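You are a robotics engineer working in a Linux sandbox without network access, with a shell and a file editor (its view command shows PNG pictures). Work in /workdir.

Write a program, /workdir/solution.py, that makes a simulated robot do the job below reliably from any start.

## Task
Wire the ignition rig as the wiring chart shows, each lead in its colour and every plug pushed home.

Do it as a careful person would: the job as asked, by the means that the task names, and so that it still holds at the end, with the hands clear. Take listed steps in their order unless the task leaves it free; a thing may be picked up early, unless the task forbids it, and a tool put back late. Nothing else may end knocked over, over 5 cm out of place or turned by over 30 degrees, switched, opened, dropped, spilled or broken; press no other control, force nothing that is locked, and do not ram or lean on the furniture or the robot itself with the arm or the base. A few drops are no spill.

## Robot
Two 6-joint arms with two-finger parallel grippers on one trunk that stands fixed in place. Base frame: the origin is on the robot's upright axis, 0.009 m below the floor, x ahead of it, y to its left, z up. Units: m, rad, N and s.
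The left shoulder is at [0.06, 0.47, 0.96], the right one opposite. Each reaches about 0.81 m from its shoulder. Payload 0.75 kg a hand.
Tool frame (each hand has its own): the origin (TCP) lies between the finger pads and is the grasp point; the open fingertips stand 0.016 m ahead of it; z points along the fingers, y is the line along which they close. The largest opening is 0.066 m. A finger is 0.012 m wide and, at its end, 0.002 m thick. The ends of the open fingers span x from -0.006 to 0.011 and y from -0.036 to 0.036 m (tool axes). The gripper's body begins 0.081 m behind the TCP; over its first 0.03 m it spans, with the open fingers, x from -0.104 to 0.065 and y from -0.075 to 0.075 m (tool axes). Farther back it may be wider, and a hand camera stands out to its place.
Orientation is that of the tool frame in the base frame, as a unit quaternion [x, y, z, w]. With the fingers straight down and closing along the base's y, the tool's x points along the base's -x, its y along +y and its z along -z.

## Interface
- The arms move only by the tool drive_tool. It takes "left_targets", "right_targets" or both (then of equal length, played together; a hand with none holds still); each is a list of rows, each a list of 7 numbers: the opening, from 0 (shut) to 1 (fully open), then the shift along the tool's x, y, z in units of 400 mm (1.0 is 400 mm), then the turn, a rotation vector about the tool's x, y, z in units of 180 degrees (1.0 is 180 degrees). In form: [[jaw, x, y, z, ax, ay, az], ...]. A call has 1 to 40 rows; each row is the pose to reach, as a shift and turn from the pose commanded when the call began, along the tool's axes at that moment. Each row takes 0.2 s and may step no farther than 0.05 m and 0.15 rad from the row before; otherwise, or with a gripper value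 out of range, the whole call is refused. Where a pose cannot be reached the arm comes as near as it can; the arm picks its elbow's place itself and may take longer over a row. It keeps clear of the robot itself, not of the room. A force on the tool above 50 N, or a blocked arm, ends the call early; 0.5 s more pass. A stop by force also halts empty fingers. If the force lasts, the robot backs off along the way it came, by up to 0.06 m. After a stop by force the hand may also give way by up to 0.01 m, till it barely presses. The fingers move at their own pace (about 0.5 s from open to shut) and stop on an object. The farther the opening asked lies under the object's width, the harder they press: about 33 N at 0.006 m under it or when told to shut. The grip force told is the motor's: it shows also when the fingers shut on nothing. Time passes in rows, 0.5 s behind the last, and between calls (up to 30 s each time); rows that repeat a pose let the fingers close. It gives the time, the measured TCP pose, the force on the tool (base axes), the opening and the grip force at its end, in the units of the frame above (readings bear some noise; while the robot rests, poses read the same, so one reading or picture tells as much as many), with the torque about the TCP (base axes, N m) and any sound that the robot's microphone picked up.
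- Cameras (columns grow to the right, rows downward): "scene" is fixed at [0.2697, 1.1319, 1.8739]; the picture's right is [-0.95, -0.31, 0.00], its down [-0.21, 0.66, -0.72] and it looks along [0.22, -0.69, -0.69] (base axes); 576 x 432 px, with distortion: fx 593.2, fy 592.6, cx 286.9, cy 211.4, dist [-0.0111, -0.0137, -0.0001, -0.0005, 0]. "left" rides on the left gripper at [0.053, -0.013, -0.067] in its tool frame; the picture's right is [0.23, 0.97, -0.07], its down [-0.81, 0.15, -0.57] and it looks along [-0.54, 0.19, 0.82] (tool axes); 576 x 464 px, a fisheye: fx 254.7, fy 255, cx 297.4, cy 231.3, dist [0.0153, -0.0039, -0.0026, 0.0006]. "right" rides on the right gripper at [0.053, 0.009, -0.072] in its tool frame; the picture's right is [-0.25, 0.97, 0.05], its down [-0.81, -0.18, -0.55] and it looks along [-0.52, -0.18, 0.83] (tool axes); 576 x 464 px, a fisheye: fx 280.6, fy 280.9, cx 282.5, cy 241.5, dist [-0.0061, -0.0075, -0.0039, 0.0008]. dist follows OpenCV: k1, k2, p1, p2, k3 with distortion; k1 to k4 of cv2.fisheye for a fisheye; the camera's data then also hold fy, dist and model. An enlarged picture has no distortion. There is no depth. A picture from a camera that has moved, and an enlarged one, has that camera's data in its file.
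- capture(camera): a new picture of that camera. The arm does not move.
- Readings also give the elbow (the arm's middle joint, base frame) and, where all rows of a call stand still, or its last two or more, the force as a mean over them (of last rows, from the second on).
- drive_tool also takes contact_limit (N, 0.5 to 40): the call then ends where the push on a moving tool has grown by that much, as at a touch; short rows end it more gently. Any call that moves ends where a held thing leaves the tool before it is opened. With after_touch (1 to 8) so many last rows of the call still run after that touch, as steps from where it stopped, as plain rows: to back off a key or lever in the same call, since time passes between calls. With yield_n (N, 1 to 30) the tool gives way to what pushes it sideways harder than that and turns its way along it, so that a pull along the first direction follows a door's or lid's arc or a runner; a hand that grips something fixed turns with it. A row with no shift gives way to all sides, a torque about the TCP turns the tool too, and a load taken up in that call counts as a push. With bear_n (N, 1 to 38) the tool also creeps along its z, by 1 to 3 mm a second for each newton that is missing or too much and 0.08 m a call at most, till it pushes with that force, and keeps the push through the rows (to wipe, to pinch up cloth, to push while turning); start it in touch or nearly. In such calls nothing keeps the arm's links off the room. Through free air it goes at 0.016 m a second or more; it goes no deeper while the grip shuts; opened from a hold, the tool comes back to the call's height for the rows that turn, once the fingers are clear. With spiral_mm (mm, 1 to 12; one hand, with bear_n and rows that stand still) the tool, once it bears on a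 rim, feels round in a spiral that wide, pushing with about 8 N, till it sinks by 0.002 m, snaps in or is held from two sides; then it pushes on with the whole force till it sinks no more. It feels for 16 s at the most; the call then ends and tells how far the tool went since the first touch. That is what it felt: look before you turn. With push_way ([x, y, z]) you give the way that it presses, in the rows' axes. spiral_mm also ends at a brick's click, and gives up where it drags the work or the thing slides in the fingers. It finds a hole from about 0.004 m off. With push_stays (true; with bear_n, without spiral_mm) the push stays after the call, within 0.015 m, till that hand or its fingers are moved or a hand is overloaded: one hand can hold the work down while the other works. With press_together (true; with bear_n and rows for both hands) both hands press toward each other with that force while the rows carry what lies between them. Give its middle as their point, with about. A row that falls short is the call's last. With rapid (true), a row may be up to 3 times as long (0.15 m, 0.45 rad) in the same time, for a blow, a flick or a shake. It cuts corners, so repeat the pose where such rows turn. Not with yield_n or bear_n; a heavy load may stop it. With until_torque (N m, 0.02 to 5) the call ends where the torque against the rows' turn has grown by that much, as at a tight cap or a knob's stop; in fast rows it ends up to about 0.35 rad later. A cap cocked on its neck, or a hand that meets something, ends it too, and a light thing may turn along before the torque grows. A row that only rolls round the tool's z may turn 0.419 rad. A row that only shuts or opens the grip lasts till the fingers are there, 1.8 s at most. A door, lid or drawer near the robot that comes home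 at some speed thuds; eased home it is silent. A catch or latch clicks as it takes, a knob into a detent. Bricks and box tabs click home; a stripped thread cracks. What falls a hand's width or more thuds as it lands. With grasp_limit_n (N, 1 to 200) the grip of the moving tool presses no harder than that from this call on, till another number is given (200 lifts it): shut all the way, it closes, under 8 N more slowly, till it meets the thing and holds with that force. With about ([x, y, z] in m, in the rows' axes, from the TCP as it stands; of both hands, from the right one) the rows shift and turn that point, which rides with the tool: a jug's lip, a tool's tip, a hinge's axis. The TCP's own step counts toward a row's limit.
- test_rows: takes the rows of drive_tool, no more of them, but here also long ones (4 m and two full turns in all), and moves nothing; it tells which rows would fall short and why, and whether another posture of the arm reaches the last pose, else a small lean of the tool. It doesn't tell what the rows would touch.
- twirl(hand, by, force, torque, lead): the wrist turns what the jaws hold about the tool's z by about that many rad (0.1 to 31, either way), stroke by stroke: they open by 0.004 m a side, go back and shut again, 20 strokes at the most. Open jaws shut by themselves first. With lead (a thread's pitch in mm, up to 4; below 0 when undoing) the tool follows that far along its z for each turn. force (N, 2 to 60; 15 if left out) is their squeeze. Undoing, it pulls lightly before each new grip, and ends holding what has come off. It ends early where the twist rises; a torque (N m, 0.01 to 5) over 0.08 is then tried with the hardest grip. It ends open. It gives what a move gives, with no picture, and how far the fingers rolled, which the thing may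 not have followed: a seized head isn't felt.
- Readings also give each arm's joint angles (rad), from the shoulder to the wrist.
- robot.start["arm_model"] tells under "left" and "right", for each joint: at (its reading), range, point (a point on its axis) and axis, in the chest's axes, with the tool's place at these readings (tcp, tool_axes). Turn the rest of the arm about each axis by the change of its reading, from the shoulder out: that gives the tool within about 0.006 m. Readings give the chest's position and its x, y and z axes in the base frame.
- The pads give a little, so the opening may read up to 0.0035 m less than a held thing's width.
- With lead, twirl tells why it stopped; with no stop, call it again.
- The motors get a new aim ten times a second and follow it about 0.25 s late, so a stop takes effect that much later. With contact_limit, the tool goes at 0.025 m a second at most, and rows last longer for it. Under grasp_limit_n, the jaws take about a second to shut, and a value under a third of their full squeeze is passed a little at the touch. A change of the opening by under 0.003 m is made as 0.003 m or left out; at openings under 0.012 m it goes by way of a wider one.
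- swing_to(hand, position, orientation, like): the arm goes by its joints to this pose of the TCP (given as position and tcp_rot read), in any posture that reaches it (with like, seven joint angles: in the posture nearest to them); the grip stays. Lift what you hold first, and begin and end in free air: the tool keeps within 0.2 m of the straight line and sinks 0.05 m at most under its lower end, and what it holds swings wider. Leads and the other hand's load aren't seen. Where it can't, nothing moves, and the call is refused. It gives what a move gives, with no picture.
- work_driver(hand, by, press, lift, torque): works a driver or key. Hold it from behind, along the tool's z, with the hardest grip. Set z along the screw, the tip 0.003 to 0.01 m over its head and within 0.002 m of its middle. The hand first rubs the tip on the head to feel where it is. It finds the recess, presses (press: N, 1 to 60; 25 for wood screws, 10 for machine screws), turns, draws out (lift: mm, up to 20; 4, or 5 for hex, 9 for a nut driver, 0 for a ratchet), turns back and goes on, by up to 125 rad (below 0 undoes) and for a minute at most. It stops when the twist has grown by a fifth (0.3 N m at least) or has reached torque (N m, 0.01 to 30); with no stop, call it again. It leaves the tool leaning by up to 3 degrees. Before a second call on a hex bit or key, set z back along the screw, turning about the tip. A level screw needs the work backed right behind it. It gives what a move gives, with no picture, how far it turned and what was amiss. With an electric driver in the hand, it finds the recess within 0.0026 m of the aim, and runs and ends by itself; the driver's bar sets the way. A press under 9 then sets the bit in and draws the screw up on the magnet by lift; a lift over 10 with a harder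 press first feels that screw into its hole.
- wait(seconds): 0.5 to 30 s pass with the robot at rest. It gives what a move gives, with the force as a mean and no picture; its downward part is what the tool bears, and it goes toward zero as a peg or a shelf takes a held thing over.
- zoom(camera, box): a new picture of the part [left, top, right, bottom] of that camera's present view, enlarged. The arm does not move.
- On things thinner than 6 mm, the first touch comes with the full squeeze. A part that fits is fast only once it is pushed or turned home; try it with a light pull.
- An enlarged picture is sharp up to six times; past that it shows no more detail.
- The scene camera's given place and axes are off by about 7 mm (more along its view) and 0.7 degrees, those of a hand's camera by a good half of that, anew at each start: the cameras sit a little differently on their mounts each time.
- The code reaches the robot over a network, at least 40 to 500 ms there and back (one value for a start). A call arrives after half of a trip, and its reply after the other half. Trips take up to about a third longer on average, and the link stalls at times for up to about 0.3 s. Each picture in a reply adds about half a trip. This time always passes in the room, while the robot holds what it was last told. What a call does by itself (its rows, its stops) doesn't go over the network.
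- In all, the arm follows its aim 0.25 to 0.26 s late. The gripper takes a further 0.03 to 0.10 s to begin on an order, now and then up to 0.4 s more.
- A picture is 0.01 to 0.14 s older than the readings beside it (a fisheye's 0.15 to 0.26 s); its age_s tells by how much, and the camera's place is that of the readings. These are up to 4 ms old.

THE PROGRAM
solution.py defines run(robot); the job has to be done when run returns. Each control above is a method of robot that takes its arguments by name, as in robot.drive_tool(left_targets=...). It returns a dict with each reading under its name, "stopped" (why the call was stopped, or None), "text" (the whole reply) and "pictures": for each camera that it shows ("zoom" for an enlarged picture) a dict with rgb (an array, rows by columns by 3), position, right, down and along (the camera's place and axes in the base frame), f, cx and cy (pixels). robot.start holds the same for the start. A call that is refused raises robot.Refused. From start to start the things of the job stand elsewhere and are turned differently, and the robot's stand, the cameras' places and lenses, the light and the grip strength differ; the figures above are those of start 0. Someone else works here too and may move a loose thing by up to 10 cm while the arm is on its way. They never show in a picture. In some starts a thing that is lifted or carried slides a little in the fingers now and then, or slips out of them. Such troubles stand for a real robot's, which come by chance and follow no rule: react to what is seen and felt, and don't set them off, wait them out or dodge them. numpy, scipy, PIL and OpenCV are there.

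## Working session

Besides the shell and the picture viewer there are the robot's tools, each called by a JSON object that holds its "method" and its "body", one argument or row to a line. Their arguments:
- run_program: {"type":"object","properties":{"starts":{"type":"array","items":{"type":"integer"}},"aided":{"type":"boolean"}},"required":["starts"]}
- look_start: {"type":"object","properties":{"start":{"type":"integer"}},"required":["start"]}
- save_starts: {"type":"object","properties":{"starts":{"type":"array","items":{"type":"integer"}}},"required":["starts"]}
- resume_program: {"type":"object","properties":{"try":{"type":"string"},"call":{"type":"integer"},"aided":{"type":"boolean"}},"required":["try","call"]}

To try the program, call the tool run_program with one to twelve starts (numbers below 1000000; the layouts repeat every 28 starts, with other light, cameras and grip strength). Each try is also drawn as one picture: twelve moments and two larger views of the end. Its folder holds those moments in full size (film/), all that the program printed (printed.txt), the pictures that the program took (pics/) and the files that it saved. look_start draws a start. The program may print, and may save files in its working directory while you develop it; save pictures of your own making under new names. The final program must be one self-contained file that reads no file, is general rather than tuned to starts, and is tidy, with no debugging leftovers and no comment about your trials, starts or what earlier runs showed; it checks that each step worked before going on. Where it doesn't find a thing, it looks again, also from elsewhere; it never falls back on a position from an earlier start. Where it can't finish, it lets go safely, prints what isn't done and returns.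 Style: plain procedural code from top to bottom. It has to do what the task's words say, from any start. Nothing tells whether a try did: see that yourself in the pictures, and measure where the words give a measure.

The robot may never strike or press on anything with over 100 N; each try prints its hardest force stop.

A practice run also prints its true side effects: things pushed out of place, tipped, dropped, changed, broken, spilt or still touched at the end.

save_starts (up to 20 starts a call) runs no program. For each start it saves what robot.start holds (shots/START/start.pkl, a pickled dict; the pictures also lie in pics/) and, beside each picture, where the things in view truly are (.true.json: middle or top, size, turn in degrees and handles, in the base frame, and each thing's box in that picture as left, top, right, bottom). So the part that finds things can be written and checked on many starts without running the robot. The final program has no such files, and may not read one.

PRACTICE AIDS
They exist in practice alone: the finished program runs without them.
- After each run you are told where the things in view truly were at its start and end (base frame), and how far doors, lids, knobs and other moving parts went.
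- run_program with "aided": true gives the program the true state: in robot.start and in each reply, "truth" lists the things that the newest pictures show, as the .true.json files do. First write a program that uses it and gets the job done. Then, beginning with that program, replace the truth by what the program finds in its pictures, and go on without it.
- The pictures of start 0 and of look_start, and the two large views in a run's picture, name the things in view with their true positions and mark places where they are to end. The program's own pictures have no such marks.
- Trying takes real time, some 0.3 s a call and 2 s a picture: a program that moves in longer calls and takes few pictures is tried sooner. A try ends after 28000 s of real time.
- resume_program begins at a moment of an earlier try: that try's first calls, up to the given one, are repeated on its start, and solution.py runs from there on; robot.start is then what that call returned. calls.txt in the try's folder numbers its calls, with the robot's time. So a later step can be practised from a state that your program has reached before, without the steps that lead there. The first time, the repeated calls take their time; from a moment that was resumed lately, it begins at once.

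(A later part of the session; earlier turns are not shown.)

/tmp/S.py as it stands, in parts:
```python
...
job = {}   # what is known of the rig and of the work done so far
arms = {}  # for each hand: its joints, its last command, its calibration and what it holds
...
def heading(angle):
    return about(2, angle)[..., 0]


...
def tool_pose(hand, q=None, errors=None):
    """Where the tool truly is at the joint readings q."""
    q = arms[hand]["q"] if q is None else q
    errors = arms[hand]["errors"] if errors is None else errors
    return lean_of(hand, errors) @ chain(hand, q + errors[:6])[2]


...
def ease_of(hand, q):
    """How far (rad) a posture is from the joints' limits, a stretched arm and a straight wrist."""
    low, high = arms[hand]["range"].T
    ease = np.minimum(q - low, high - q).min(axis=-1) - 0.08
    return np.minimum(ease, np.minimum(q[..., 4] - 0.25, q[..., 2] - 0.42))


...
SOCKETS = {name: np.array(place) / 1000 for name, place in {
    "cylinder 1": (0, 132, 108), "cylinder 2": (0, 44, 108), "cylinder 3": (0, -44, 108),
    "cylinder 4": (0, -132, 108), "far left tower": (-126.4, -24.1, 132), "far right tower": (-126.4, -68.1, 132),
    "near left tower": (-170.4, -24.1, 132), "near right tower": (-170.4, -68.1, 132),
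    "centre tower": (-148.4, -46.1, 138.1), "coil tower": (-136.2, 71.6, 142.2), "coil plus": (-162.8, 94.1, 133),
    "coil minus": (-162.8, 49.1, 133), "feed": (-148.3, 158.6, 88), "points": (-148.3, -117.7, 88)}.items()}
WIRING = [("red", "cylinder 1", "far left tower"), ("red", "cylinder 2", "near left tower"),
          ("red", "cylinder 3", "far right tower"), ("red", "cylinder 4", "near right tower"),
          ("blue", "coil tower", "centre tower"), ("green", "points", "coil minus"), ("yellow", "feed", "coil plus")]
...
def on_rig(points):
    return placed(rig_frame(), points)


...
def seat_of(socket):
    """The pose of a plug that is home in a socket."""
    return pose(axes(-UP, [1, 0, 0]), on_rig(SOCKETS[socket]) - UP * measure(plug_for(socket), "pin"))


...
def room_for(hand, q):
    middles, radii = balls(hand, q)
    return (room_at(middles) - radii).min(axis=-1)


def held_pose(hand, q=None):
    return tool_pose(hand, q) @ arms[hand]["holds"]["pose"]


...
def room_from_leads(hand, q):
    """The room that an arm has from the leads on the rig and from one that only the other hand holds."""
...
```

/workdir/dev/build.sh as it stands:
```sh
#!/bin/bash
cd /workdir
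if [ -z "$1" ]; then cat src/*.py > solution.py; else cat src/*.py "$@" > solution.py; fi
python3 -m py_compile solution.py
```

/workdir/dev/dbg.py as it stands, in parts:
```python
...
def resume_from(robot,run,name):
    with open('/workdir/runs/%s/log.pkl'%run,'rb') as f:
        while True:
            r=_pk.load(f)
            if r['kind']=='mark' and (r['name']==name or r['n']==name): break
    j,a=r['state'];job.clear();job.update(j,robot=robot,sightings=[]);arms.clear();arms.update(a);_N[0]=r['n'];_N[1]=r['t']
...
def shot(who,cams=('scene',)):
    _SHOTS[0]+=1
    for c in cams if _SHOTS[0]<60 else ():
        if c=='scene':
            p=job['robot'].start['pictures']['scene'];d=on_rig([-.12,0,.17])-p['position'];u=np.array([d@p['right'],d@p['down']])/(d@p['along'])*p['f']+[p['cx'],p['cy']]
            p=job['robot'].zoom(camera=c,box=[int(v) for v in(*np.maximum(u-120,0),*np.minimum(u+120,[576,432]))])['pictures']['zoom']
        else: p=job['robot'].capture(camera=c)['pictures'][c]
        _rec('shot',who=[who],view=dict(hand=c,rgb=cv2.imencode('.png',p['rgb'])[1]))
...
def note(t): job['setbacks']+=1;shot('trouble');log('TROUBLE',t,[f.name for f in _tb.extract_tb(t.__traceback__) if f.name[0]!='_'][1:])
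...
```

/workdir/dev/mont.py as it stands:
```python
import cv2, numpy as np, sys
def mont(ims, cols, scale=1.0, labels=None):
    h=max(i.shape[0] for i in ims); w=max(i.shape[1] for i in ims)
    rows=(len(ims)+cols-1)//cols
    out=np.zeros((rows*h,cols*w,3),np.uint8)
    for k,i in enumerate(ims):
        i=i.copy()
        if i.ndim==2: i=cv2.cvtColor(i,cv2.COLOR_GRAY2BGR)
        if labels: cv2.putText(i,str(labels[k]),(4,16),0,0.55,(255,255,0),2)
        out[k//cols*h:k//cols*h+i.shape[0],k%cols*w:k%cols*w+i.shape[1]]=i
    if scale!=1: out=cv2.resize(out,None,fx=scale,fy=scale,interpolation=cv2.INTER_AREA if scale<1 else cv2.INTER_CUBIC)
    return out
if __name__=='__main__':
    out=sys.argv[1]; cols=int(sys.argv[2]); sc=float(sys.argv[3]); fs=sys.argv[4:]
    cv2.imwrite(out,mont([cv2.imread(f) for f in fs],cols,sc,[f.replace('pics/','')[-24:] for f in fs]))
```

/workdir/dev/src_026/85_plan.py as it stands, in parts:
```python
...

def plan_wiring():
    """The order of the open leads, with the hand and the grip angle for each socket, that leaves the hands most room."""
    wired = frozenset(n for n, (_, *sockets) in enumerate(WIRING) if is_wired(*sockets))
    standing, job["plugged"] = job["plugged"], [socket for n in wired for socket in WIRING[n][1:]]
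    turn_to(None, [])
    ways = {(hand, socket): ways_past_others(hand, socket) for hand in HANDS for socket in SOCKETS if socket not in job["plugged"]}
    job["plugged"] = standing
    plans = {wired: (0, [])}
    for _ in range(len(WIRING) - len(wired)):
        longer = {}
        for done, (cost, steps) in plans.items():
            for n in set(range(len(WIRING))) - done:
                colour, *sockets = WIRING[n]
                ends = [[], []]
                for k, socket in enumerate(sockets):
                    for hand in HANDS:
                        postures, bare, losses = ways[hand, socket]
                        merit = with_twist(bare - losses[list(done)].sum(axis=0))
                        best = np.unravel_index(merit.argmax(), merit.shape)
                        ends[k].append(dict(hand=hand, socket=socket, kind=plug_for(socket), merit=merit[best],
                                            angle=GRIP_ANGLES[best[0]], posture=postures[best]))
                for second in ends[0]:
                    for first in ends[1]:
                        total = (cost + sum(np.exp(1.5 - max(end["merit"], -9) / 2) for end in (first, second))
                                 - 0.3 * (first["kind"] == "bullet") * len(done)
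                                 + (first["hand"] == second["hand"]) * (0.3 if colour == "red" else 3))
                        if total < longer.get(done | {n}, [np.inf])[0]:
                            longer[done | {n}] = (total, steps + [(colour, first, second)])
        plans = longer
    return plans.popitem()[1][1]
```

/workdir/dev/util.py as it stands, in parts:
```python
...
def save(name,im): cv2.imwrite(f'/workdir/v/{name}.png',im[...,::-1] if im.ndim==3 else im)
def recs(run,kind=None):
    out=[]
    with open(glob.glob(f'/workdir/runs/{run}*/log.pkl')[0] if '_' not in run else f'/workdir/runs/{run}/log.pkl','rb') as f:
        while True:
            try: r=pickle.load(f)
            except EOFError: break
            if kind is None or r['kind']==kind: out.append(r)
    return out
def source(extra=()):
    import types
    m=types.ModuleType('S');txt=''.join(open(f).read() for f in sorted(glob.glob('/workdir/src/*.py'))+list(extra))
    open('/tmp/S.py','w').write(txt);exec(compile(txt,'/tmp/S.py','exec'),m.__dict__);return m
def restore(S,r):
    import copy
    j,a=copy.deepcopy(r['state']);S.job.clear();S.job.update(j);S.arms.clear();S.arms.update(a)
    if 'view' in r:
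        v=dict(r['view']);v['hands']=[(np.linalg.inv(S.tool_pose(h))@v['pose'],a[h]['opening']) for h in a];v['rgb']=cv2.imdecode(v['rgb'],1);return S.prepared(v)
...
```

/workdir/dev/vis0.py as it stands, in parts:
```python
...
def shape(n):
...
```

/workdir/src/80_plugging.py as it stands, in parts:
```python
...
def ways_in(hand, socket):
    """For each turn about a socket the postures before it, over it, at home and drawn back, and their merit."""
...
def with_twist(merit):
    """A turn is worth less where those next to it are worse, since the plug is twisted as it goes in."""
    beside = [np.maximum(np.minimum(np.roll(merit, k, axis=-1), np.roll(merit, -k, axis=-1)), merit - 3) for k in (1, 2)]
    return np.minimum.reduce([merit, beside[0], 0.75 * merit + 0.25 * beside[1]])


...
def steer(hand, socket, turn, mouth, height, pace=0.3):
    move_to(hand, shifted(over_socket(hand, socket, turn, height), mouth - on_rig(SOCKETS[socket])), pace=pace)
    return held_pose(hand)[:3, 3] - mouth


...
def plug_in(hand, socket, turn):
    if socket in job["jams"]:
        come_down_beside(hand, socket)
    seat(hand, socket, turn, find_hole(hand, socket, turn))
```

View /workdir/v/views.png

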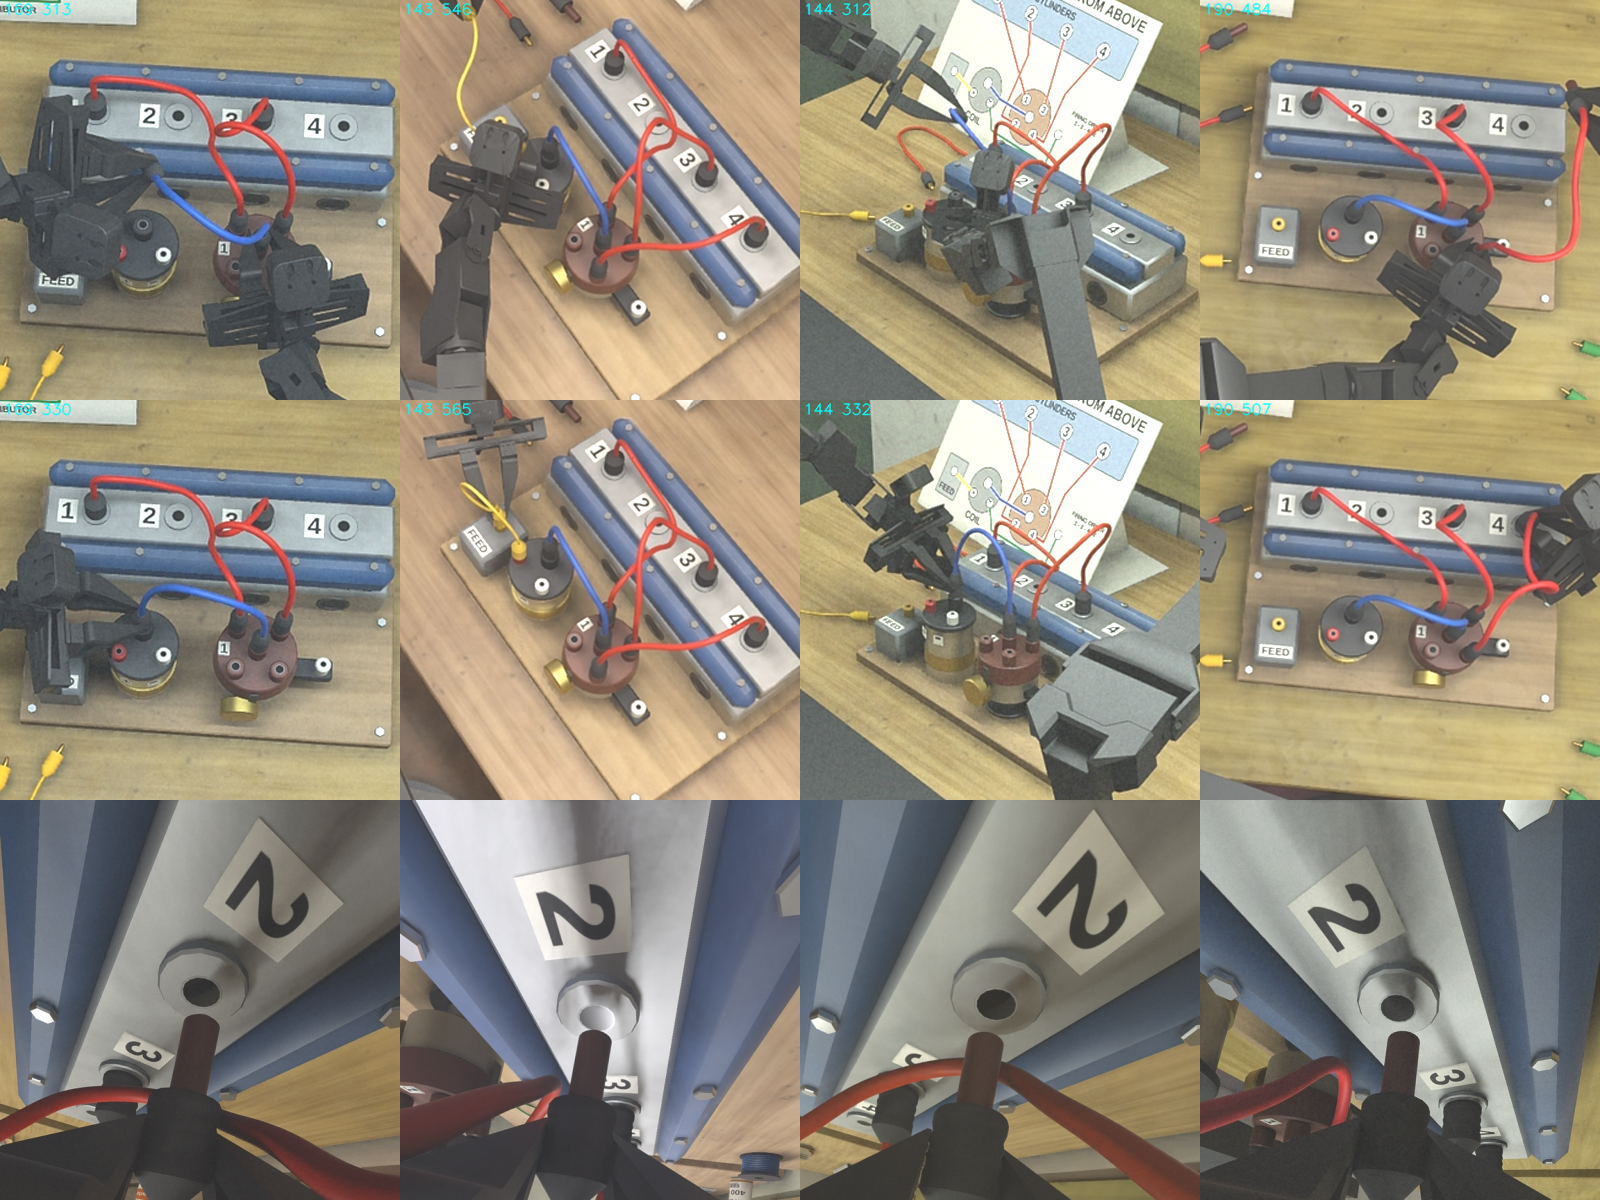

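```bash
cd /workdir/dev; cat t6.py; cat > t43.py <<'E'
from util import *
import re,itertools
S=source()
src=open('/workdir/src/85_plan.py').read()
f=src[src.index('def plan_wiring'):].replace('def plan_wiring():','def plan2(W,before):').replace('    ways = {(hand','    ways = W or {(hand').replace('    job["plugged"] = standing','    job["plugged"] = standing;W.update(ways)').replace('''                colour, *sockets = WIRING[n]
''','''                colour, *sockets = WIRING[n]
                if before and n==1 and 0 in done: continue
''').replace('return plans.popitem()[1][1]','return plans.popitem()[1]')
exec(f,S.__dict__)
for run in sys.argv[1:]:
    r=[r for r in recs(run,'mark') if r['name'].startswith('wire')][0];restore(S,r);W={}
    for before in (0,1):
        c,p=S.plan2(W,before)
        print(run[9:],'L%d'%(int(run[9:])%28),'%.1f'%c,' | '.join('%s %s%.1f %s%.1f'%(b['socket'][-1] if col=='red' else col[0],a['hand'][0],a['merit'],b['hand'][0],b['merit']) for col,a,b in p))
E
(python3 t43.py 026_start169 025_start143 025_start144 026_start190 025_start142 025_start145 > /tmp/a & python3 t43.py 025_start147 025_start166 026_start185 026_start189 026_start192 > /tmp/b; wait; cat /tmp/a /tmp/b)
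```

```text
# plans with clearances (mm): rig/plugs, leads
from util import *
S=source()
r=recs('023_start4','mark')[0]
RIGS=pickle.load(open('rigs.pkl','rb'))
ab=lambda n:n[-1] if 'cyl' in n else ''.join(w[0] for w in n.split()) if 'tower' in n else n.split()[-1][:3]
for s in map(int,sys.argv[1].split(",")):
    restore(S,r);S.job.update(rig=np.array(RIGS[s]),tried=[])
    for h in S.HANDS: S.arms[h]['q']=S.rest_posture(h)
    out=[]
    for c,*ends in S.plan_wiring():
        S.turn_to(c,[e['socket'] for e in ends]);o=[]
        for e in ends:
            h=e['hand'];keep=dict(S.arms[h]);S.arms[h].update(jaw=0,opening=2*S.measure(e['kind'],'radius')+.004,holds=dict(kind=e['kind'],pose=S.plug_in_hand(e['kind'],e['angle'])))
            q,m=S.ways_in(h,e['socket']);k=S.with_twist(m).argmax()
            L=S.room_from_leads(h,q[k,1:]).min()*1e3;rm=S.room_for(h,q[k,2])*1e3
            o.append('%s%s%s'%(h[0].upper(),ab(e['socket']),'(%.0f,%.0f,m%.0f)'%(rm,L,e['merit']) if L<12 or e["merit"]<2.5 else ''))
            S.arms[h]=keep;S.job['plugged'].append(e['socket'])
        out.append('-'.join(o))
    print(s,' '.join(out),flush=True)
169 L1 24.8 3 r5.5 l4.3 | 1 l4.8 l5.7 | b r2.0 l5.7 | 2 l3.4 l-2.6 | 4 r3.1 r3.9 | y l3.7 l5.6 | g l3.9 r5.6
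169 L1 38.5 3 r5.5 l4.3 | 2 r5.3 l5.6 | 1 l-3.2 l5.7 | b r-1.7 l5.7 | 4 r3.1 r3.9 | y l3.7 l5.6 | g l3.9 r5.6
143 L3 42.7 3 r5.2 l4.3 | 1 l5.2 l5.7 | b r2.8 l5.7 | 4 l3.3 r4.1 | y r0.8 l5.6 | 2 l3.7 l-4.2 | g l4.5 r5.4
143 L3 117.3 3 r5.2 l4.3 | 2 r5.6 l5.7 | 1 l-6.3 l5.7 | b r-1.1 l5.7 | 4 r3.7 r4.1 | y l4.3 l5.6 | g l4.5 r5.4
144 L4 39.2 3 r5.3 l4.3 | 1 l4.7 l5.7 | b r2.7 l5.7 | 2 l3.6 l-3.9 | 4 l3.1 r4.9 | y l4.2 l5.6 | g l4.3 r5.6
144 L4 65.7 3 r5.3 l4.3 | 2 r5.4 l5.5 | 1 l-5.0 l5.7 | b r-0.5 l5.6 | 4 l3.1 r4.9 | y l4.2 l5.6 | g l4.3 r5.6
190 L22 23.7 3 r5.4 l5.4 | 1 l5.0 l5.7 | b r1.4 l5.7 | 4 l2.9 r3.7 | 2 l3.3 l-2.4 | y l3.7 l5.6 | g l3.9 r5.5
190 L22 92.9 2 r5.1 l5.7 | 1 r1.9 l5.7 | b r2.1 l5.6 | 3 r2.6 l-5.9 | 4 r3.1 r3.7 | y l3.7 l5.6 | g l3.9 r5.5
142 L2 5.6 1 r5.2 l5.0 | b r4.5 l5.6 | 2 l3.1 r1.9 | 3 r3.5 r4.4 | 4 r3.5 r5.6 | y r3.8 l5.6 | g l4.1 r5.5
142 L2 5.7 2 l5.5 r3.5 | 1 r2.9 l5.0 | b r2.3 l5.6 | 3 r3.5 r4.4 | 4 r3.5 r5.6 | y r3.8 l5.6 | g l4.1 r5.5
145 L5 3.6 1 r5.5 l5.5 | b r4.6 l5.7 | 2 l3.6 r4.7 | 3 r3.8 r5.0 | 4 r3.7 r5.7 | y r3.7 l5.6 | g l4.2 r5.5
145 L5 4.4 2 r5.7 l5.1 | 1 r3.4 l5.5 | b r2.5 l5.7 | 3 r3.8 r5.0 | 4 r3.7 r5.7 | y r3.7 l5.6 | g l4.2 r5.5
147 L7 6.0 1 r5.3 l4.9 | b r4.2 l5.6 | 2 l2.3 r4.2 | 3 r2.7 r5.0 | 4 r2.8 r5.6 | y r3.5 l5.6 | g l2.9 r5.4
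147 L7 7.2 2 l5.2 r4.6 | 1 r2.5 l4.9 | b r1.7 l5.5 | 3 r2.7 r5.0 | 4 r2.8 r5.6 | y r3.5 l5.6 | g l2.9 r5.4
166 L26 13.1 1 r5.4 r-0.3 | b r3.8 l5.1 | 2 r3.8 r1.0 | 3 r3.3 r4.3 | 4 r2.7 r5.6 | g l3.2 r5.5 | y r3.1 l5.4
166 L26 18.9 2 r5.8 r3.3 | 1 r2.5 l-1.9 | b r2.0 l5.1 | 3 r3.3 r4.3 | 4 r2.7 r5.6 | g l3.2 r5.5 | y r3.1 l5.4
185 L17 3.9 1 r5.3 l5.5 | b r4.4 l5.7 | 2 l4.1 r3.2 | 3 r4.0 r4.3 | 4 r3.5 r5.6 | y r4.2 l5.6 | g l4.2 r5.5
185 L17 4.3 2 r5.8 l5.1 | 1 r3.2 l5.5 | b r2.7 l5.7 | 3 r4.0 r4.3 | 4 r3.5 r5.6 | y r4.2 l5.6 | g l4.2 r5.5
189 L21 4.4 1 r5.5 l5.6 | b r4.4 l5.7 | 2 l3.2 r4.3 | 3 r3.7 r5.0 | 4 r3.2 r5.7 | y r3.4 l5.6 | g l3.7 r5.5
189 L21 5.1 2 r5.6 l5.3 | 1 r3.0 l5.6 | b r2.3 l5.6 | 3 r3.7 r5.0 | 4 r3.2 r5.7 | y r3.4 l5.6 | g l3.7 r5.5
192 L24 4.7 1 r5.3 l5.4 | b r4.4 l5.7 | 2 l3.1 r4.4 | 3 r3.2 r4.5 | 4 r3.2 r5.7 | y r3.5 l5.6 | g l3.7 r5.5
192 L24 5.6 2 r5.7 l4.9 | 1 r2.8 l5.4 | b r2.3 l5.6 | 3 r3.2 r4.5 | 4 r3.2 r5.7 | y r3.5 l5.6 | g l3.7 r5.5
```

```bash
cd /workdir/dev; cat > t44.py <<'E'
from util import *
S=source()
for run in sys.argv[1:]:
    rs=[r for r in recs(run,'mark') if r['name'].startswith('plug_in') and 'cylinder 2' in r['name']]
    if not rs: continue
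    r=rs[0];restore(S,r);h=r['name'].split()[1];s='cylinder 2'
    q,m=S.ways_in(h,s);mt=S.with_twist(m)
    T=S.tool_pose(h,q[:,2]);hd=np.degrees(np.arctan2(T[:,1,2],T[:,0,2])-S.job['rig'][3]);T0=S.tool_pose(h)
    print(run,r['n'],'L',int(run[9:])%28,S.job['rig'].round(2),'phi %.0f'%np.degrees(np.arccos(S.arms[h]['holds']['pose'][2,2])),'chosen %.0f'%np.degrees(np.arctan2(T0[1,2],T0[0,2])-S.job['rig'][3]),'cylinder 1' in S.job['plugged'])
    e=S.ease_of(h,q).min(axis=1);rm=(S.room_for(h,q)-S.ROOM_TO_PLUG).min(axis=1);L=S.room_from_leads(h,q[:,1:]).min(axis=1)
    print('  '+' '.join('%.0f:(e%.2f r%.0f L%.0f m%.1f)'%(hd[k],e[k],rm[k]*1e3,L[k]*1e3,mt[k]) for k in np.argsort(hd) if e[k]>0 and -150<hd[k]<-20))
E
python3 t44.py 026_start169 025_start143 025_start144 026_start190 024_start113 024_start115 024_start116 024_start134
```

```text
026_start169 453 L 1 [0.61 0.11 0.75 0.12 0.98] phi 48 chosen -75 True
  -104:(e0.05 r-5 L-15 m-inf) -97:(e0.18 r-6 L-17 m-inf) -89:(e0.27 r-2 L-15 m-inf) -82:(e0.33 r5 L-16 m-5.6) -74:(e0.39 r5 L-16 m-3.1) -67:(e0.37 r5 L-15 m-3.5) -59:(e0.24 r5 L-18 m-3.7) -52:(e0.11 r5 L-14 m-4.3) -44:(e0.00 r5 L-16 m-7.3) -29:(e0.00 r-1 L-18 m-inf) -22:(e0.11 r-13 L-20 m-inf)
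025_start143 670 L 3 [0.59 0.12 0.73 0.15 1.05] phi 47 chosen -113 True
  -114:(e0.09 r2 L-12 m-5.3) -106:(e0.20 r-8 L-14 m-inf) -99:(e0.28 r-10 L-14 m-inf) -91:(e0.34 r-10 L-17 m-inf) -84:(e0.40 r-2 L-21 m-inf) -76:(e0.45 r5 L-23 m-7.9) -69:(e0.32 r5 L-20 m-4.9) -61:(e0.19 r5 L-19 m-5.2) -54:(e0.06 r5 L-20 m-8.2) -24:(e0.05 r-6 L-35 m-inf)
025_start144 440 L 4 [0.57 0.13 0.73 0.05 1.01] phi 43 chosen -70 True
  -108:(e0.19 r-10 L-17 m-inf) -101:(e0.27 r-10 L-17 m-inf) -93:(e0.34 r-8 L-15 m-inf) -86:(e0.40 r1 L-17 m-6.8) -78:(e0.45 r6 L-20 m-4.5) -71:(e0.38 r6 L-20 m-3.9) -63:(e0.26 r6 L-19 m-4.3) -56:(e0.14 r6 L-19 m-5.1) -48:(e0.02 r6 L-18 m-7.6)
026_start190 675 L 22 [0.54 0.17 0.74 0.25 0.98] phi 42 chosen -127 True
  -134:(e0.23 r5 L-7 m-2.1) -127:(e0.32 r5 L-11 m-1.6) -119:(e0.38 r5 L-15 m-2.5) -112:(e0.44 r5 L-18 m-3.7) -104:(e0.50 r1 L-17 m-6.7) -97:(e0.55 r-1 L-20 m-inf) -89:(e0.51 r-0 L-14 m-inf) -82:(e0.39 r4 L-17 m-6.0) -74:(e0.26 r5 L-19 m-4.7) -67:(e0.14 r5 L-19 m-5.2) -59:(e0.02 r5 L-18 m-7.8) -22:(e0.07 r-6 L-20 m-inf)
024_start113 432 L 1 [0.61 0.11 0.75 0.12 0.98] phi 49 chosen -75 True
  -104:(e0.03 r-11 L-16 m-inf) -97:(e0.18 r-12 L-17 m-inf) -89:(e0.27 r-6 L-14 m-inf) -82:(e0.33 r4 L-16 m-5.5) -74:(e0.39 r6 L-15 m-2.6) -67:(e0.38 r6 L-15 m-3.3) -59:(e0.24 r6 L-17 m-3.4) -52:(e0.11 r6 L-14 m-3.9) -44:(e0.00 r6 L-16 m-6.9) -29:(e0.00 r-1 L-17 m-inf) -22:(e0.11 r-12 L-14 m-inf)
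024_start115 210 L 3 [0.59 0.12 0.73 0.15 1.05] phi 48 chosen -83 False
  -113:(e0.11 r4 L76 m1.3) -105:(e0.21 r4 L77 m4.0) -98:(e0.29 r4 L79 m4.8) -90:(e0.36 r4 L79 m5.1) -83:(e0.41 r4 L79 m5.3) -75:(e0.43 r4 L78 m5.1) -68:(e0.29 r4 L76 m4.6) -60:(e0.16 r4 L75 m3.8) -53:(e0.03 r4 L75 m1.0) -23:(e0.06 r-5 L71 m-inf)
024_start116 239 L 4 [0.57 0.13 0.73 0.06 1.01] phi 51 chosen -85 False
  -115:(e0.02 r4 L71 m1.0) -107:(e0.17 r4 L72 m4.0) -100:(e0.26 r4 L73 m4.7) -92:(e0.33 r4 L75 m5.1) -85:(e0.40 r4 L74 m5.4) -77:(e0.45 r4 L73 m5.3) -70:(e0.36 r4 L72 m4.9) -62:(e0.22 r4 L71 m4.2) -55:(e0.09 r4 L70 m1.4)
024_start134 213 L 22 [0.55 0.18 0.74 0.25 1.05] phi 47 chosen -104 False
  -134:(e0.16 r0 L74 m0.3) -126:(e0.29 r5 L74 m3.3) -119:(e0.37 r5 L75 m5.0) -111:(e0.43 r5 L76 m5.5) -104:(e0.49 r5 L77 m5.5) -96:(e0.54 r5 L78 m5.5) -89:(e0.53 r5 L78 m5.4) -81:(e0.40 r5 L78 m5.2) -74:(e0.27 r5 L76 m4.7) -66:(e0.14 r5 L75 m3.9) -59:(e0.01 r5 L74 m1.1) -21:(e0.07 r5 L68 m-1.9)
```

```bash
cd /workdir; for r in 024_start113 024_start115 024_start116 024_start134 023_start1 023_start3 023_start4 022_start1 022_start3; do [ -f runs/$r/log.txt ] && { echo "== $r"; grep "PLAN\|TROUBLE\|INSPECTED\|pop" runs/$r/log.txt | cut -c1-330 | sed 's/cylinder /c/g;s/ tower//g' | head -7 | cut -c1-230; }; done
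```

```text
== 024_start113
[40 96s r99] PLAN red r:far right 65, l:c3 48 | red l:far left 65, l:c1 48 | blue r:centre 72, l:coil 65 | red l:near left 65, l:c2 48 | red r:near right 72, r:c4 48 | yellow l:coil plus 65, l:feed 65 | green l:coil minus 65, r:po
[784 1707s r2839] INSPECTED 14 set()
== 024_start115
[40 103s r105] PLAN red r:far right 65, l:c3 48 | red r:near left 65, l:c2 48 | red l:far left 58, l:c1 48 | blue r:centre 72, l:coil 65 | red r:near right 72, r:c4 48 | yellow l:coil plus 65, l:feed 65 | green l:coil minus 65, r:
[306 754s r1135] TROUBLE the arm was stopped: stopped in row 9 (left hand): the force on the tool passed its limit at 50 N (the readings are from after the stop); the commanded pose is now the measured one ['next_step', 'plug_in',
[310 760s r1148] TROUBLE the arm was stopped: stopped in row 6 (left hand): the force on the tool passed its limit at 50 N (the readings are from after the stop); the commanded pose is now the measured one ['recover', 'let_go', 'd
[314 766s r1161] TROUBLE the arm was stopped: stopped in row 6 (left hand): the force on the tool passed its limit at 50 N (the readings are from after the stop); the commanded pose is now the measured one ['recover', 'let_go', 'd
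[318 772s r1174] TROUBLE the arm was stopped: stopped in row 5 (left hand): the force on the tool passed its limit at 50 N (the readings are from after the stop); the commanded pose is now the measured one ['recover', 'let_go', 'd
[325 799s r1222] TROUBLE the right arm fell short ['next_step', 'hand_over', 'travel', 'follow', 'move']
[644 1571s r2574] TROUBLE the plug does not go home in the c4 ['next_step', 'plug_in', 'seat']
== 024_start116
[40 105s r118] PLAN red r:far right 65, l:c3 48 | red r:near left 65, l:c2 48 | red l:far left 58, l:c1 48 | blue r:centre 72, l:coil 65 | red l:near right 65, r:c4 43 | yellow l:coil plus 65, l:feed 65 | green l:coil minus 65, r:
[91 258s r337] TROUBLE the hanging plug is not seen ['next_step', 'take_hanging', 'see_hanging']
[118 376s r578] TROUBLE the hanging plug is not seen ['next_step', 'take_hanging', 'see_hanging']
[337 959s r1459] TROUBLE the right arm fell short ['next_step', 'bring_both', 'travel_to_best', 'follow', 'move']
[341 964s r1473] TROUBLE the right arm fell short ['next_step', 'bring_both', 'travel_to_best', 'follow', 'move']
[345 970s r1489] TROUBLE the right arm fell short ['next_step', 'bring_both', 'travel_to_best', 'follow', 'move']
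[843 2085s r3347] INSPECTED 14 set()
== 024_start134
[39 94s r111] PLAN red r:far right 65, l:c3 48 | red r:near left 65, l:c2 48 | red l:far left 58, l:c1 48 | blue r:centre 72, l:coil 65 | red r:near right 72, r:c4 48 | yellow l:coil plus 65, l:feed 65 | green l:coil minus 65, r:p
[334 752s r1183] TROUBLE the arm was stopped: stopped in row 7 (left hand): the force on the tool passed its limit at 59 N (the readings are from after the stop); the commanded pose is now the measured one ['next_step', 'plug_in',
[350 790s r1233] TROUBLE the right arm fell short ['next_step', 'hand_over', 'let_go', 'draw_back', 'move']
[592 1217s r1988] TROUBLE the hole of the near right was not found ['next_step', 'plug_in', 'find_hole']
[893 1802s r3050] INSPECTED 14 set()
== 023_start1
[40 102s r94] PLAN red r:far right 65, l:c3 48 | red l:far left 65, l:c1 48 | blue r:centre 72, l:coil 65 | red l:near left 65, l:c2 43 | red r:near right 72, r:c4 48 | yellow l:coil plus 65, l:feed 65 | green l:coil minus 65, r:p
[40 102s r94] TROUBLE there is no room to look ['next_step', 'find_plug', 'follow_rig', 'watch', 'travel_to_best', 'best_of']
[47 122s r106] TROUBLE there is no room to look ['next_step', 'find_plug', 'follow_rig', 'watch', 'travel_to_best', 'best_of']
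[54 134s r114] TROUBLE there is no room to look ['next_step', 'find_plug', 'follow_rig', 'watch', 'travel_to_best', 'best_of']
[61 145s r121] TROUBLE there is no room to look ['next_step', 'find_plug', 'follow_rig', 'watch', 'travel_to_best', 'best_of']
[68 157s r128] TROUBLE there is no room to look ['next_step', 'find_plug', 'follow_rig', 'watch', 'travel_to_best', 'best_of']
[75 169s r135] TROUBLE there is no room to look ['next_step', 'find_plug', 'follow_rig', 'watch', 'travel_to_best', 'best_of']
== 023_start3
[40 107s r97] PLAN red r:far right 65, l:c3 48 | red l:far left 65, l:c1 48 | blue r:centre 65, l:coil 65 | red l:near right 65, r:c4 48 | red l:near left 65, l:c2 43 | yellow l:coil plus 65, l:feed 65 | green l:coil minus 65, r:p
[40 107s r97] TROUBLE there is no room to look ['next_step', 'find_plug', 'follow_rig', 'watch', 'travel_to_best', 'best_of']
[47 129s r109] TROUBLE there is no room to look ['next_step', 'find_plug', 'follow_rig', 'watch', 'travel_to_best', 'best_of']
[54 142s r117] TROUBLE there is no room to look ['next_step', 'find_plug', 'follow_rig', 'watch', 'travel_to_best', 'best_of']
[61 154s r124] TROUBLE there is no room to look ['next_step', 'find_plug', 'follow_rig', 'watch', 'travel_to_best', 'best_of']
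[68 167s r132] TROUBLE there is no room to look ['next_step', 'find_plug', 'follow_rig', 'watch', 'travel_to_best', 'best_of']
[75 180s r140] TROUBLE there is no room to look ['next_step', 'find_plug', 'follow_rig', 'watch', 'travel_to_best', 'best_of']
== 023_start4
[40 108s r95] PLAN red r:far right 65, l:c3 48 | red l:far left 65, l:c1 48 | blue r:centre 72, l:coil 65 | red l:near right 65, r:c4 43 | red l:near left 65, l:c2 48 | yellow l:coil plus 65, l:feed 65 | green l:coil minus 65, r:p
[41 117s r99] TROUBLE there is no room to look ['next_step', 'find_plug', 'follow_rig', 'watch', 'travel_to_best', 'best_of']
[48 133s r109] TROUBLE there is no room to look ['next_step', 'find_plug', 'follow_rig', 'watch', 'travel_to_best', 'best_of']
[55 146s r116] TROUBLE there is no room to look ['next_step', 'find_plug', 'follow_rig', 'watch', 'travel_to_best', 'best_of']
[62 159s r124] TROUBLE there is no room to look ['next_step', 'find_plug', 'follow_rig', 'watch', 'travel_to_best', 'best_of']
[69 171s r132] TROUBLE there is no room to look ['next_step', 'find_plug', 'follow_rig', 'watch', 'travel_to_best', 'best_of']
[76 184s r140] TROUBLE there is no room to look ['next_step', 'find_plug', 'follow_rig', 'watch', 'travel_to_best', 'best_of']
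== 022_start3
[40 106s r101] PLAN yellow r:coil plus 56, l:feed 65 | red r:far right 65, l:c3 48 | red r:far left 56, l:c1 48 | blue r:centre 65, l:coil 65 | red l:near right 65, r:c4 48 | red l:near left 72, l:c2 48 | green l:coil minus 65, r:
[634 1435s r1975] TROUBLE there is no room to look ['next_step', 'find_plug', 'watch', 'travel_to_best', 'best_of']
[646 1460s r1994] TROUBLE there is no room to look ['next_step', 'find_plug', 'watch', 'travel_to_best', 'best_of']
[658 1482s r2011] TROUBLE there is no room to look ['next_step', 'find_plug', 'watch', 'travel_to_best', 'best_of']
[670 1505s r2028] TROUBLE there is no room to look ['next_step', 'find_plug', 'watch', 'travel_to_best', 'best_of']
[682 1533s r2048] TROUBLE there is no room to look ['next_step', 'find_plug', 'watch', 'travel_to_best', 'best_of']
[698 1558s r2081] TROUBLE the right hand did not get hold of its plug ['next_step', 'pick_up', 'close_on']
```

```bash
cd /workdir; cat > dev/r1.py <<'E'

def _run(robot):
    resume_from(robot,'026_start169',453)
    job['jams']=[];robot.start=dict(robot.start,pictures=robot._r.capture(camera='scene')['pictures']);_N[0]+=1
    h,s='left','cylinder 2'
    T=held_pose(h);R=seat_of(s)[:3,:3].T@T[:3,:3];turn=np.arctan2(R[1,0],R[0,0])
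    ahead=np.arctan2(*tool_pose(h)[1::-1, 2]);m=on_rig(SOCKETS[s])
    def go(f,side,z,see=True):
        steer(h,s,turn,m+heading(ahead)*f/1e3+heading(ahead+np.pi/2)*side/1e3,z/1e3)
        if see: shot('%d,%d,%d'%(f,side,z),(h,))
    shot('before',(h,))
    # low approach
    go(-25,0,20);go(-20,0,5);go(0,0,4)
    # push on and back
    go(25,10,5);go(0,0,5)
    # over the lead
    go(0,0,70);go(25,0,70);go(25,0,15);go(0,0,8)
    try: plug_in(h,s,turn)
    except Trouble as t: note(t)
    shot('end')
E
dev/build.sh dev/dbg.py dev/r1.py
```

```text
(no output)
```

{"method": "resume_program", "body": {
  "try": "026_start169",
  "call": 453
}}

```text
start 169: the program ran to its end; ended at 1074 s after 56 calls; force stops 0; side effects: ig lead1 b is still touched; ig lead2 is still touched; picture: runs/029_start169/film.png
truly, at the start (base frame, m): red plug lead middle [0.597, 0.514, 0.754]; short black plug middle [0.553, 0.416, 0.758], turned 81.0 degrees; long black plug middle [0.603, 0.4, 0.76], turned 41.0 degrees; red plug lead middle [0.531, 0.48, 0.759]; short black plug middle [0.436, 0.435, 0.758], turned 130.0 degrees; long black plug middle [0.447, 0.409, 0.76], turned 175.0 degrees; red plug lead middle [0.578, -0.251, 0.758]; short black plug middle [0.48, -0.213, 0.757], turned 43.0 degrees; long black plug middle [0.498, -0.171, 0.76], turned -30.0 degrees; red plug lead middle [0.641, -0.251, 0.754]; short black plug middle [0.637, -0.144, 0.757], turned 79.0 degrees; long black plug middle [0.689, -0.148, 0.76], turned 119.0 degrees; blue coil lead middle [0.362, 0.04, 0.754]; short black plug middle [0.322, 0.178, 0.757], turned -160.0 degrees; short black plug middle [0.392, -0.101, 0.757], turned 142.0 degrees; yellow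 wire middle [0.248, 0.28, 0.751]
truly, at the end (base frame, m): red plug lead middle [0.504, 0.131, 0.949]; short black plug middle [0.443, 0.066, 0.888], turned -136.0 degrees; long black plug middle [0.601, 0.152, 0.861], turned 158.0 degrees; red plug lead middle [0.558, 0.15, 0.9]; short black plug middle [0.486, 0.071, 0.888], turned 156.0 degrees; long black plug middle [0.59, 0.237, 0.856], turned -146.0 degrees; red plug lead middle [0.539, 0.065, 0.965]; short black plug middle [0.491, 0.028, 0.889], turned -89.0 degrees; long black plug middle [0.611, 0.066, 0.856], turned 147.0 degrees; red plug lead middle [0.641, -0.251, 0.754]; short black plug middle [0.637, -0.144, 0.757], turned 53.0 degrees; long black plug middle [0.689, -0.148, 0.76], turned 119.0 degrees; blue coil lead middle [0.468, 0.104, 0.972]; short black plug middle [0.465, 0.163, 0.898], turned -61.0 degrees; short black plug middle [0.467, 0.047, 0.894], turned 131.0 degrees; yellow wire middle [0.248, 0.28, 0.751]
```

```bash
cd /workdir/dev; grep -v " hold " ../runs/029_start169/log.txt | head -12 | cut -c1-100; cat > shots.py <<'E'
# shots.py RUN side cols [max]: the hand-camera shots of a run
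from util import *
side,cols=int(sys.argv[2]),int(sys.argv[3]);ims=[]
for r in recs(sys.argv[1],'shot'):
    im=cv2.imdecode(r['view']['rgb'],1)
    if r['view']['hand']!='scene': im=im[20:420,100:500]
    s=side/max(im.shape[:2]);im=cv2.resize(im,None,fx=s,fy=s,interpolation=cv2.INTER_AREA)
    c=np.zeros((side,side,3),np.uint8);c[:im.shape[0],:im.shape[1]]=np.clip(im*1.3,0,255)[:side,:side]
    cv2.putText(c,'%d %s'%(r['n'],r['who'][0]),(3,14),0,.5,(0,255,255),1,cv2.LINE_AA);ims.append(c)
ims=ims[:int(sys.argv[4]) if len(sys.argv)>4 else 99]
while len(ims)%cols: ims.append(ims[0]*0)
save('views',np.vstack([np.hstack(ims[i:i+cols]) for i in range(0,len(ims),cols)]))
E
python3 shots.py 029_start169 340 4
```

```text
[456 986s r7]   steer 20.0 -> 0.2 -0.9 22.1 F 0.6 -0.4 4.3
[458 988s r11]   steer 5.0 -> -0.0 -2.3 11.1 F 0.9 -0.2 5.1
[460 989s r17]   steer 4.0 -> 3.7 5.0 4.4 F -10.5 6.4 3.4
[462 991s r23]   steer 5.0 -> -4.4 -4.2 3.8 F -14.4 6.5 1.7
[464 993s r29]   steer 5.0 -> -6.7 -9.9 3.9 F 13.0 -7.5 -2.1
[466 996s r37]   steer 70.0 -> 2.7 3.7 67.1 F 3.8 -1.6 -4.4
[468 998s r41]   steer 70.0 -> 0.9 3.7 68.5 F -12.5 6.1 -2.0
[470 1001s r47]   steer 15.0 -> 0.7 1.9 14.6 F 1.7 0.1 3.1
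[472 1003s r52]   steer 8.0 -> -0.1 -0.6 9.5 F 13.9 -6.7 -3.1
[473 1003s r53]   twist -38
[473 1003s r53] MARK plug_in left cylinder 2
[474 1004s r55]   steer 8.0 -> 0.1 0.0 8.9 F -9.8 3.1 1.7
```

View /workdir/v/views.png

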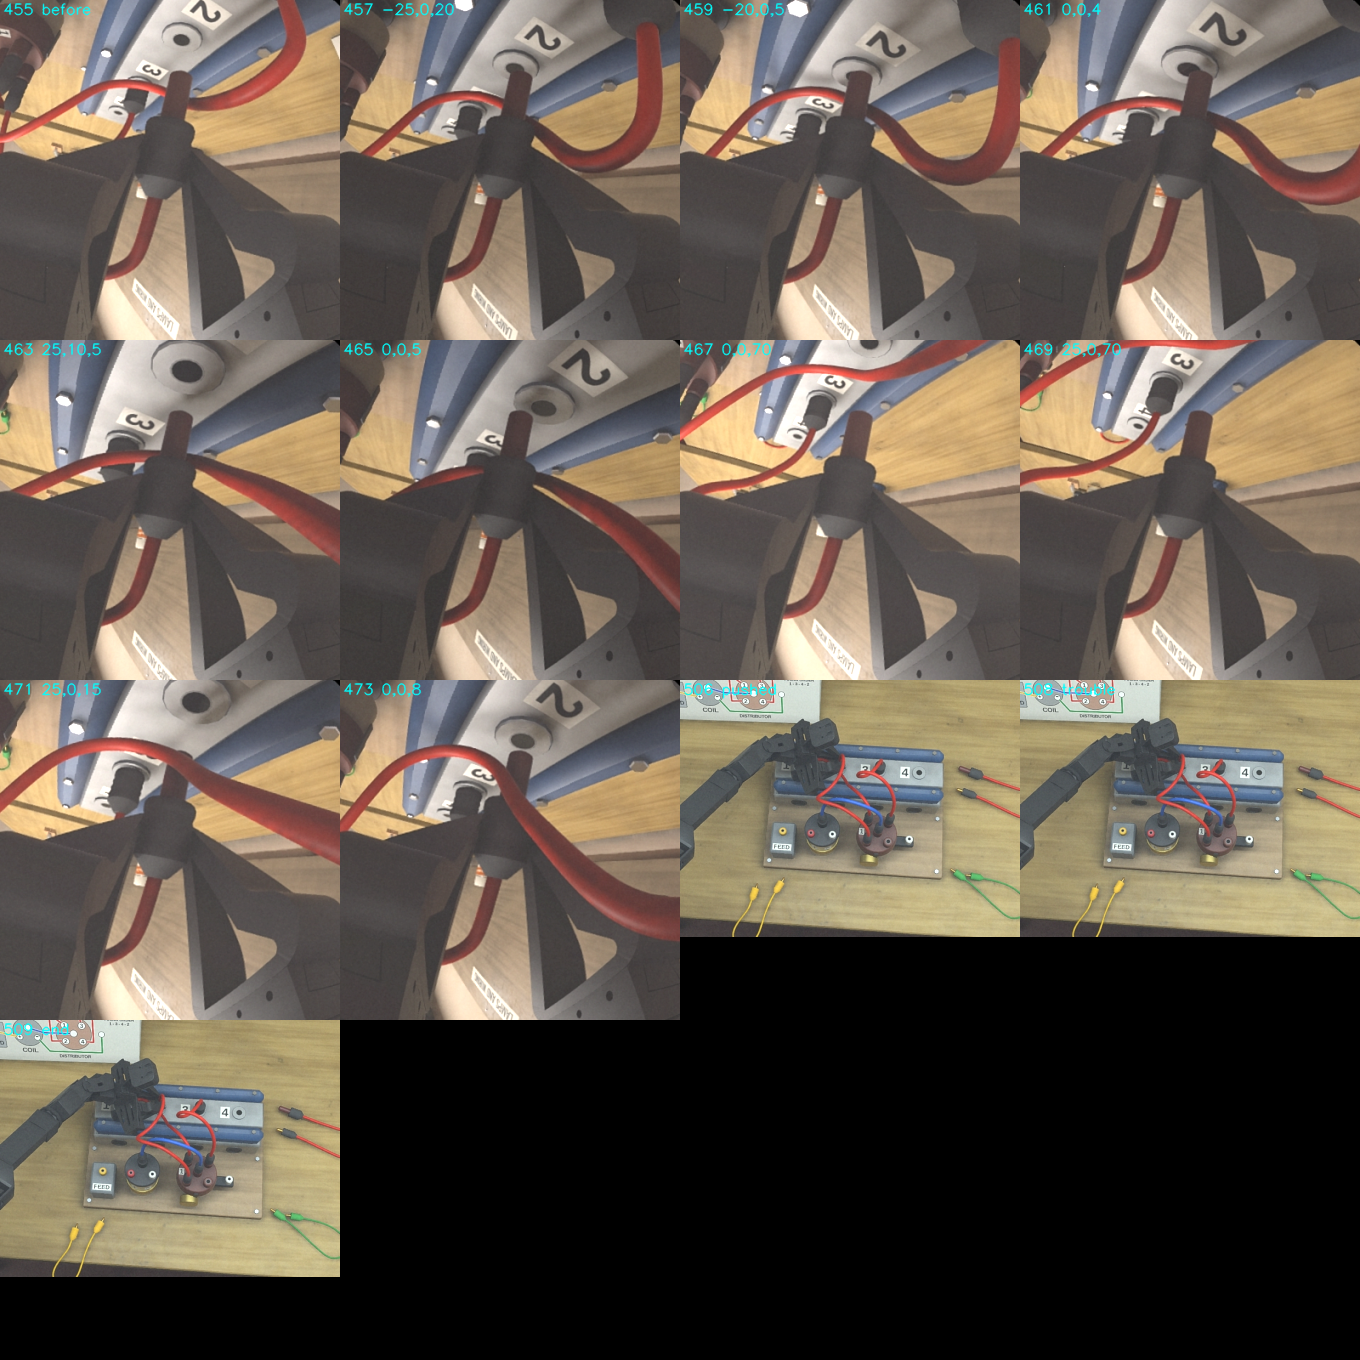

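```bash
cd /workdir/dev; cat > t45.py <<'E'
from util import *
import re
out=[]
for d in sorted(glob.glob('/workdir/runs/02[56]_*')):
    run=d.split('/')[-1];R=recs(run)
    M=[r for r in R if r['kind']=='mark' and r['name'].startswith('plug_in')]
    m=[r for r in M if 'cylinder 1' in r['name']][-1]
    tw=np.degrees(m['state'][0]['twist'])
    sh=[r for r in R if r['kind']=='shot' and r['who'][0]=='pushed' and r['n']>m['n']]
    if len(sh)<3: continue
    r=sh[2]
    im=cv2.imdecode(r['view']['rgb'],1);h,w=im.shape[:2]
    im=cv2.resize(im[h//8:h*6//8,w//2-h*3//8:w//2+h*2//8],(270,270),interpolation=cv2.INTER_AREA)
    im=np.clip(im*1.3,0,255).astype(np.uint8);cv2.putText(im,'%s tw %.0f'%(run[9:],tw),(3,18),0,.6,(0,0,0),2,cv2.LINE_AA);out.append((tw,im))
ims=[i for t,i in sorted(out,key=lambda a:a[0])]
while len(ims)%6: ims.append(ims[0]*0)
save('views',np.vstack([np.hstack(ims[i:i+6]) for i in range(0,len(ims),6)]))
E
python3 t45.py
```

```text
(no output)
```

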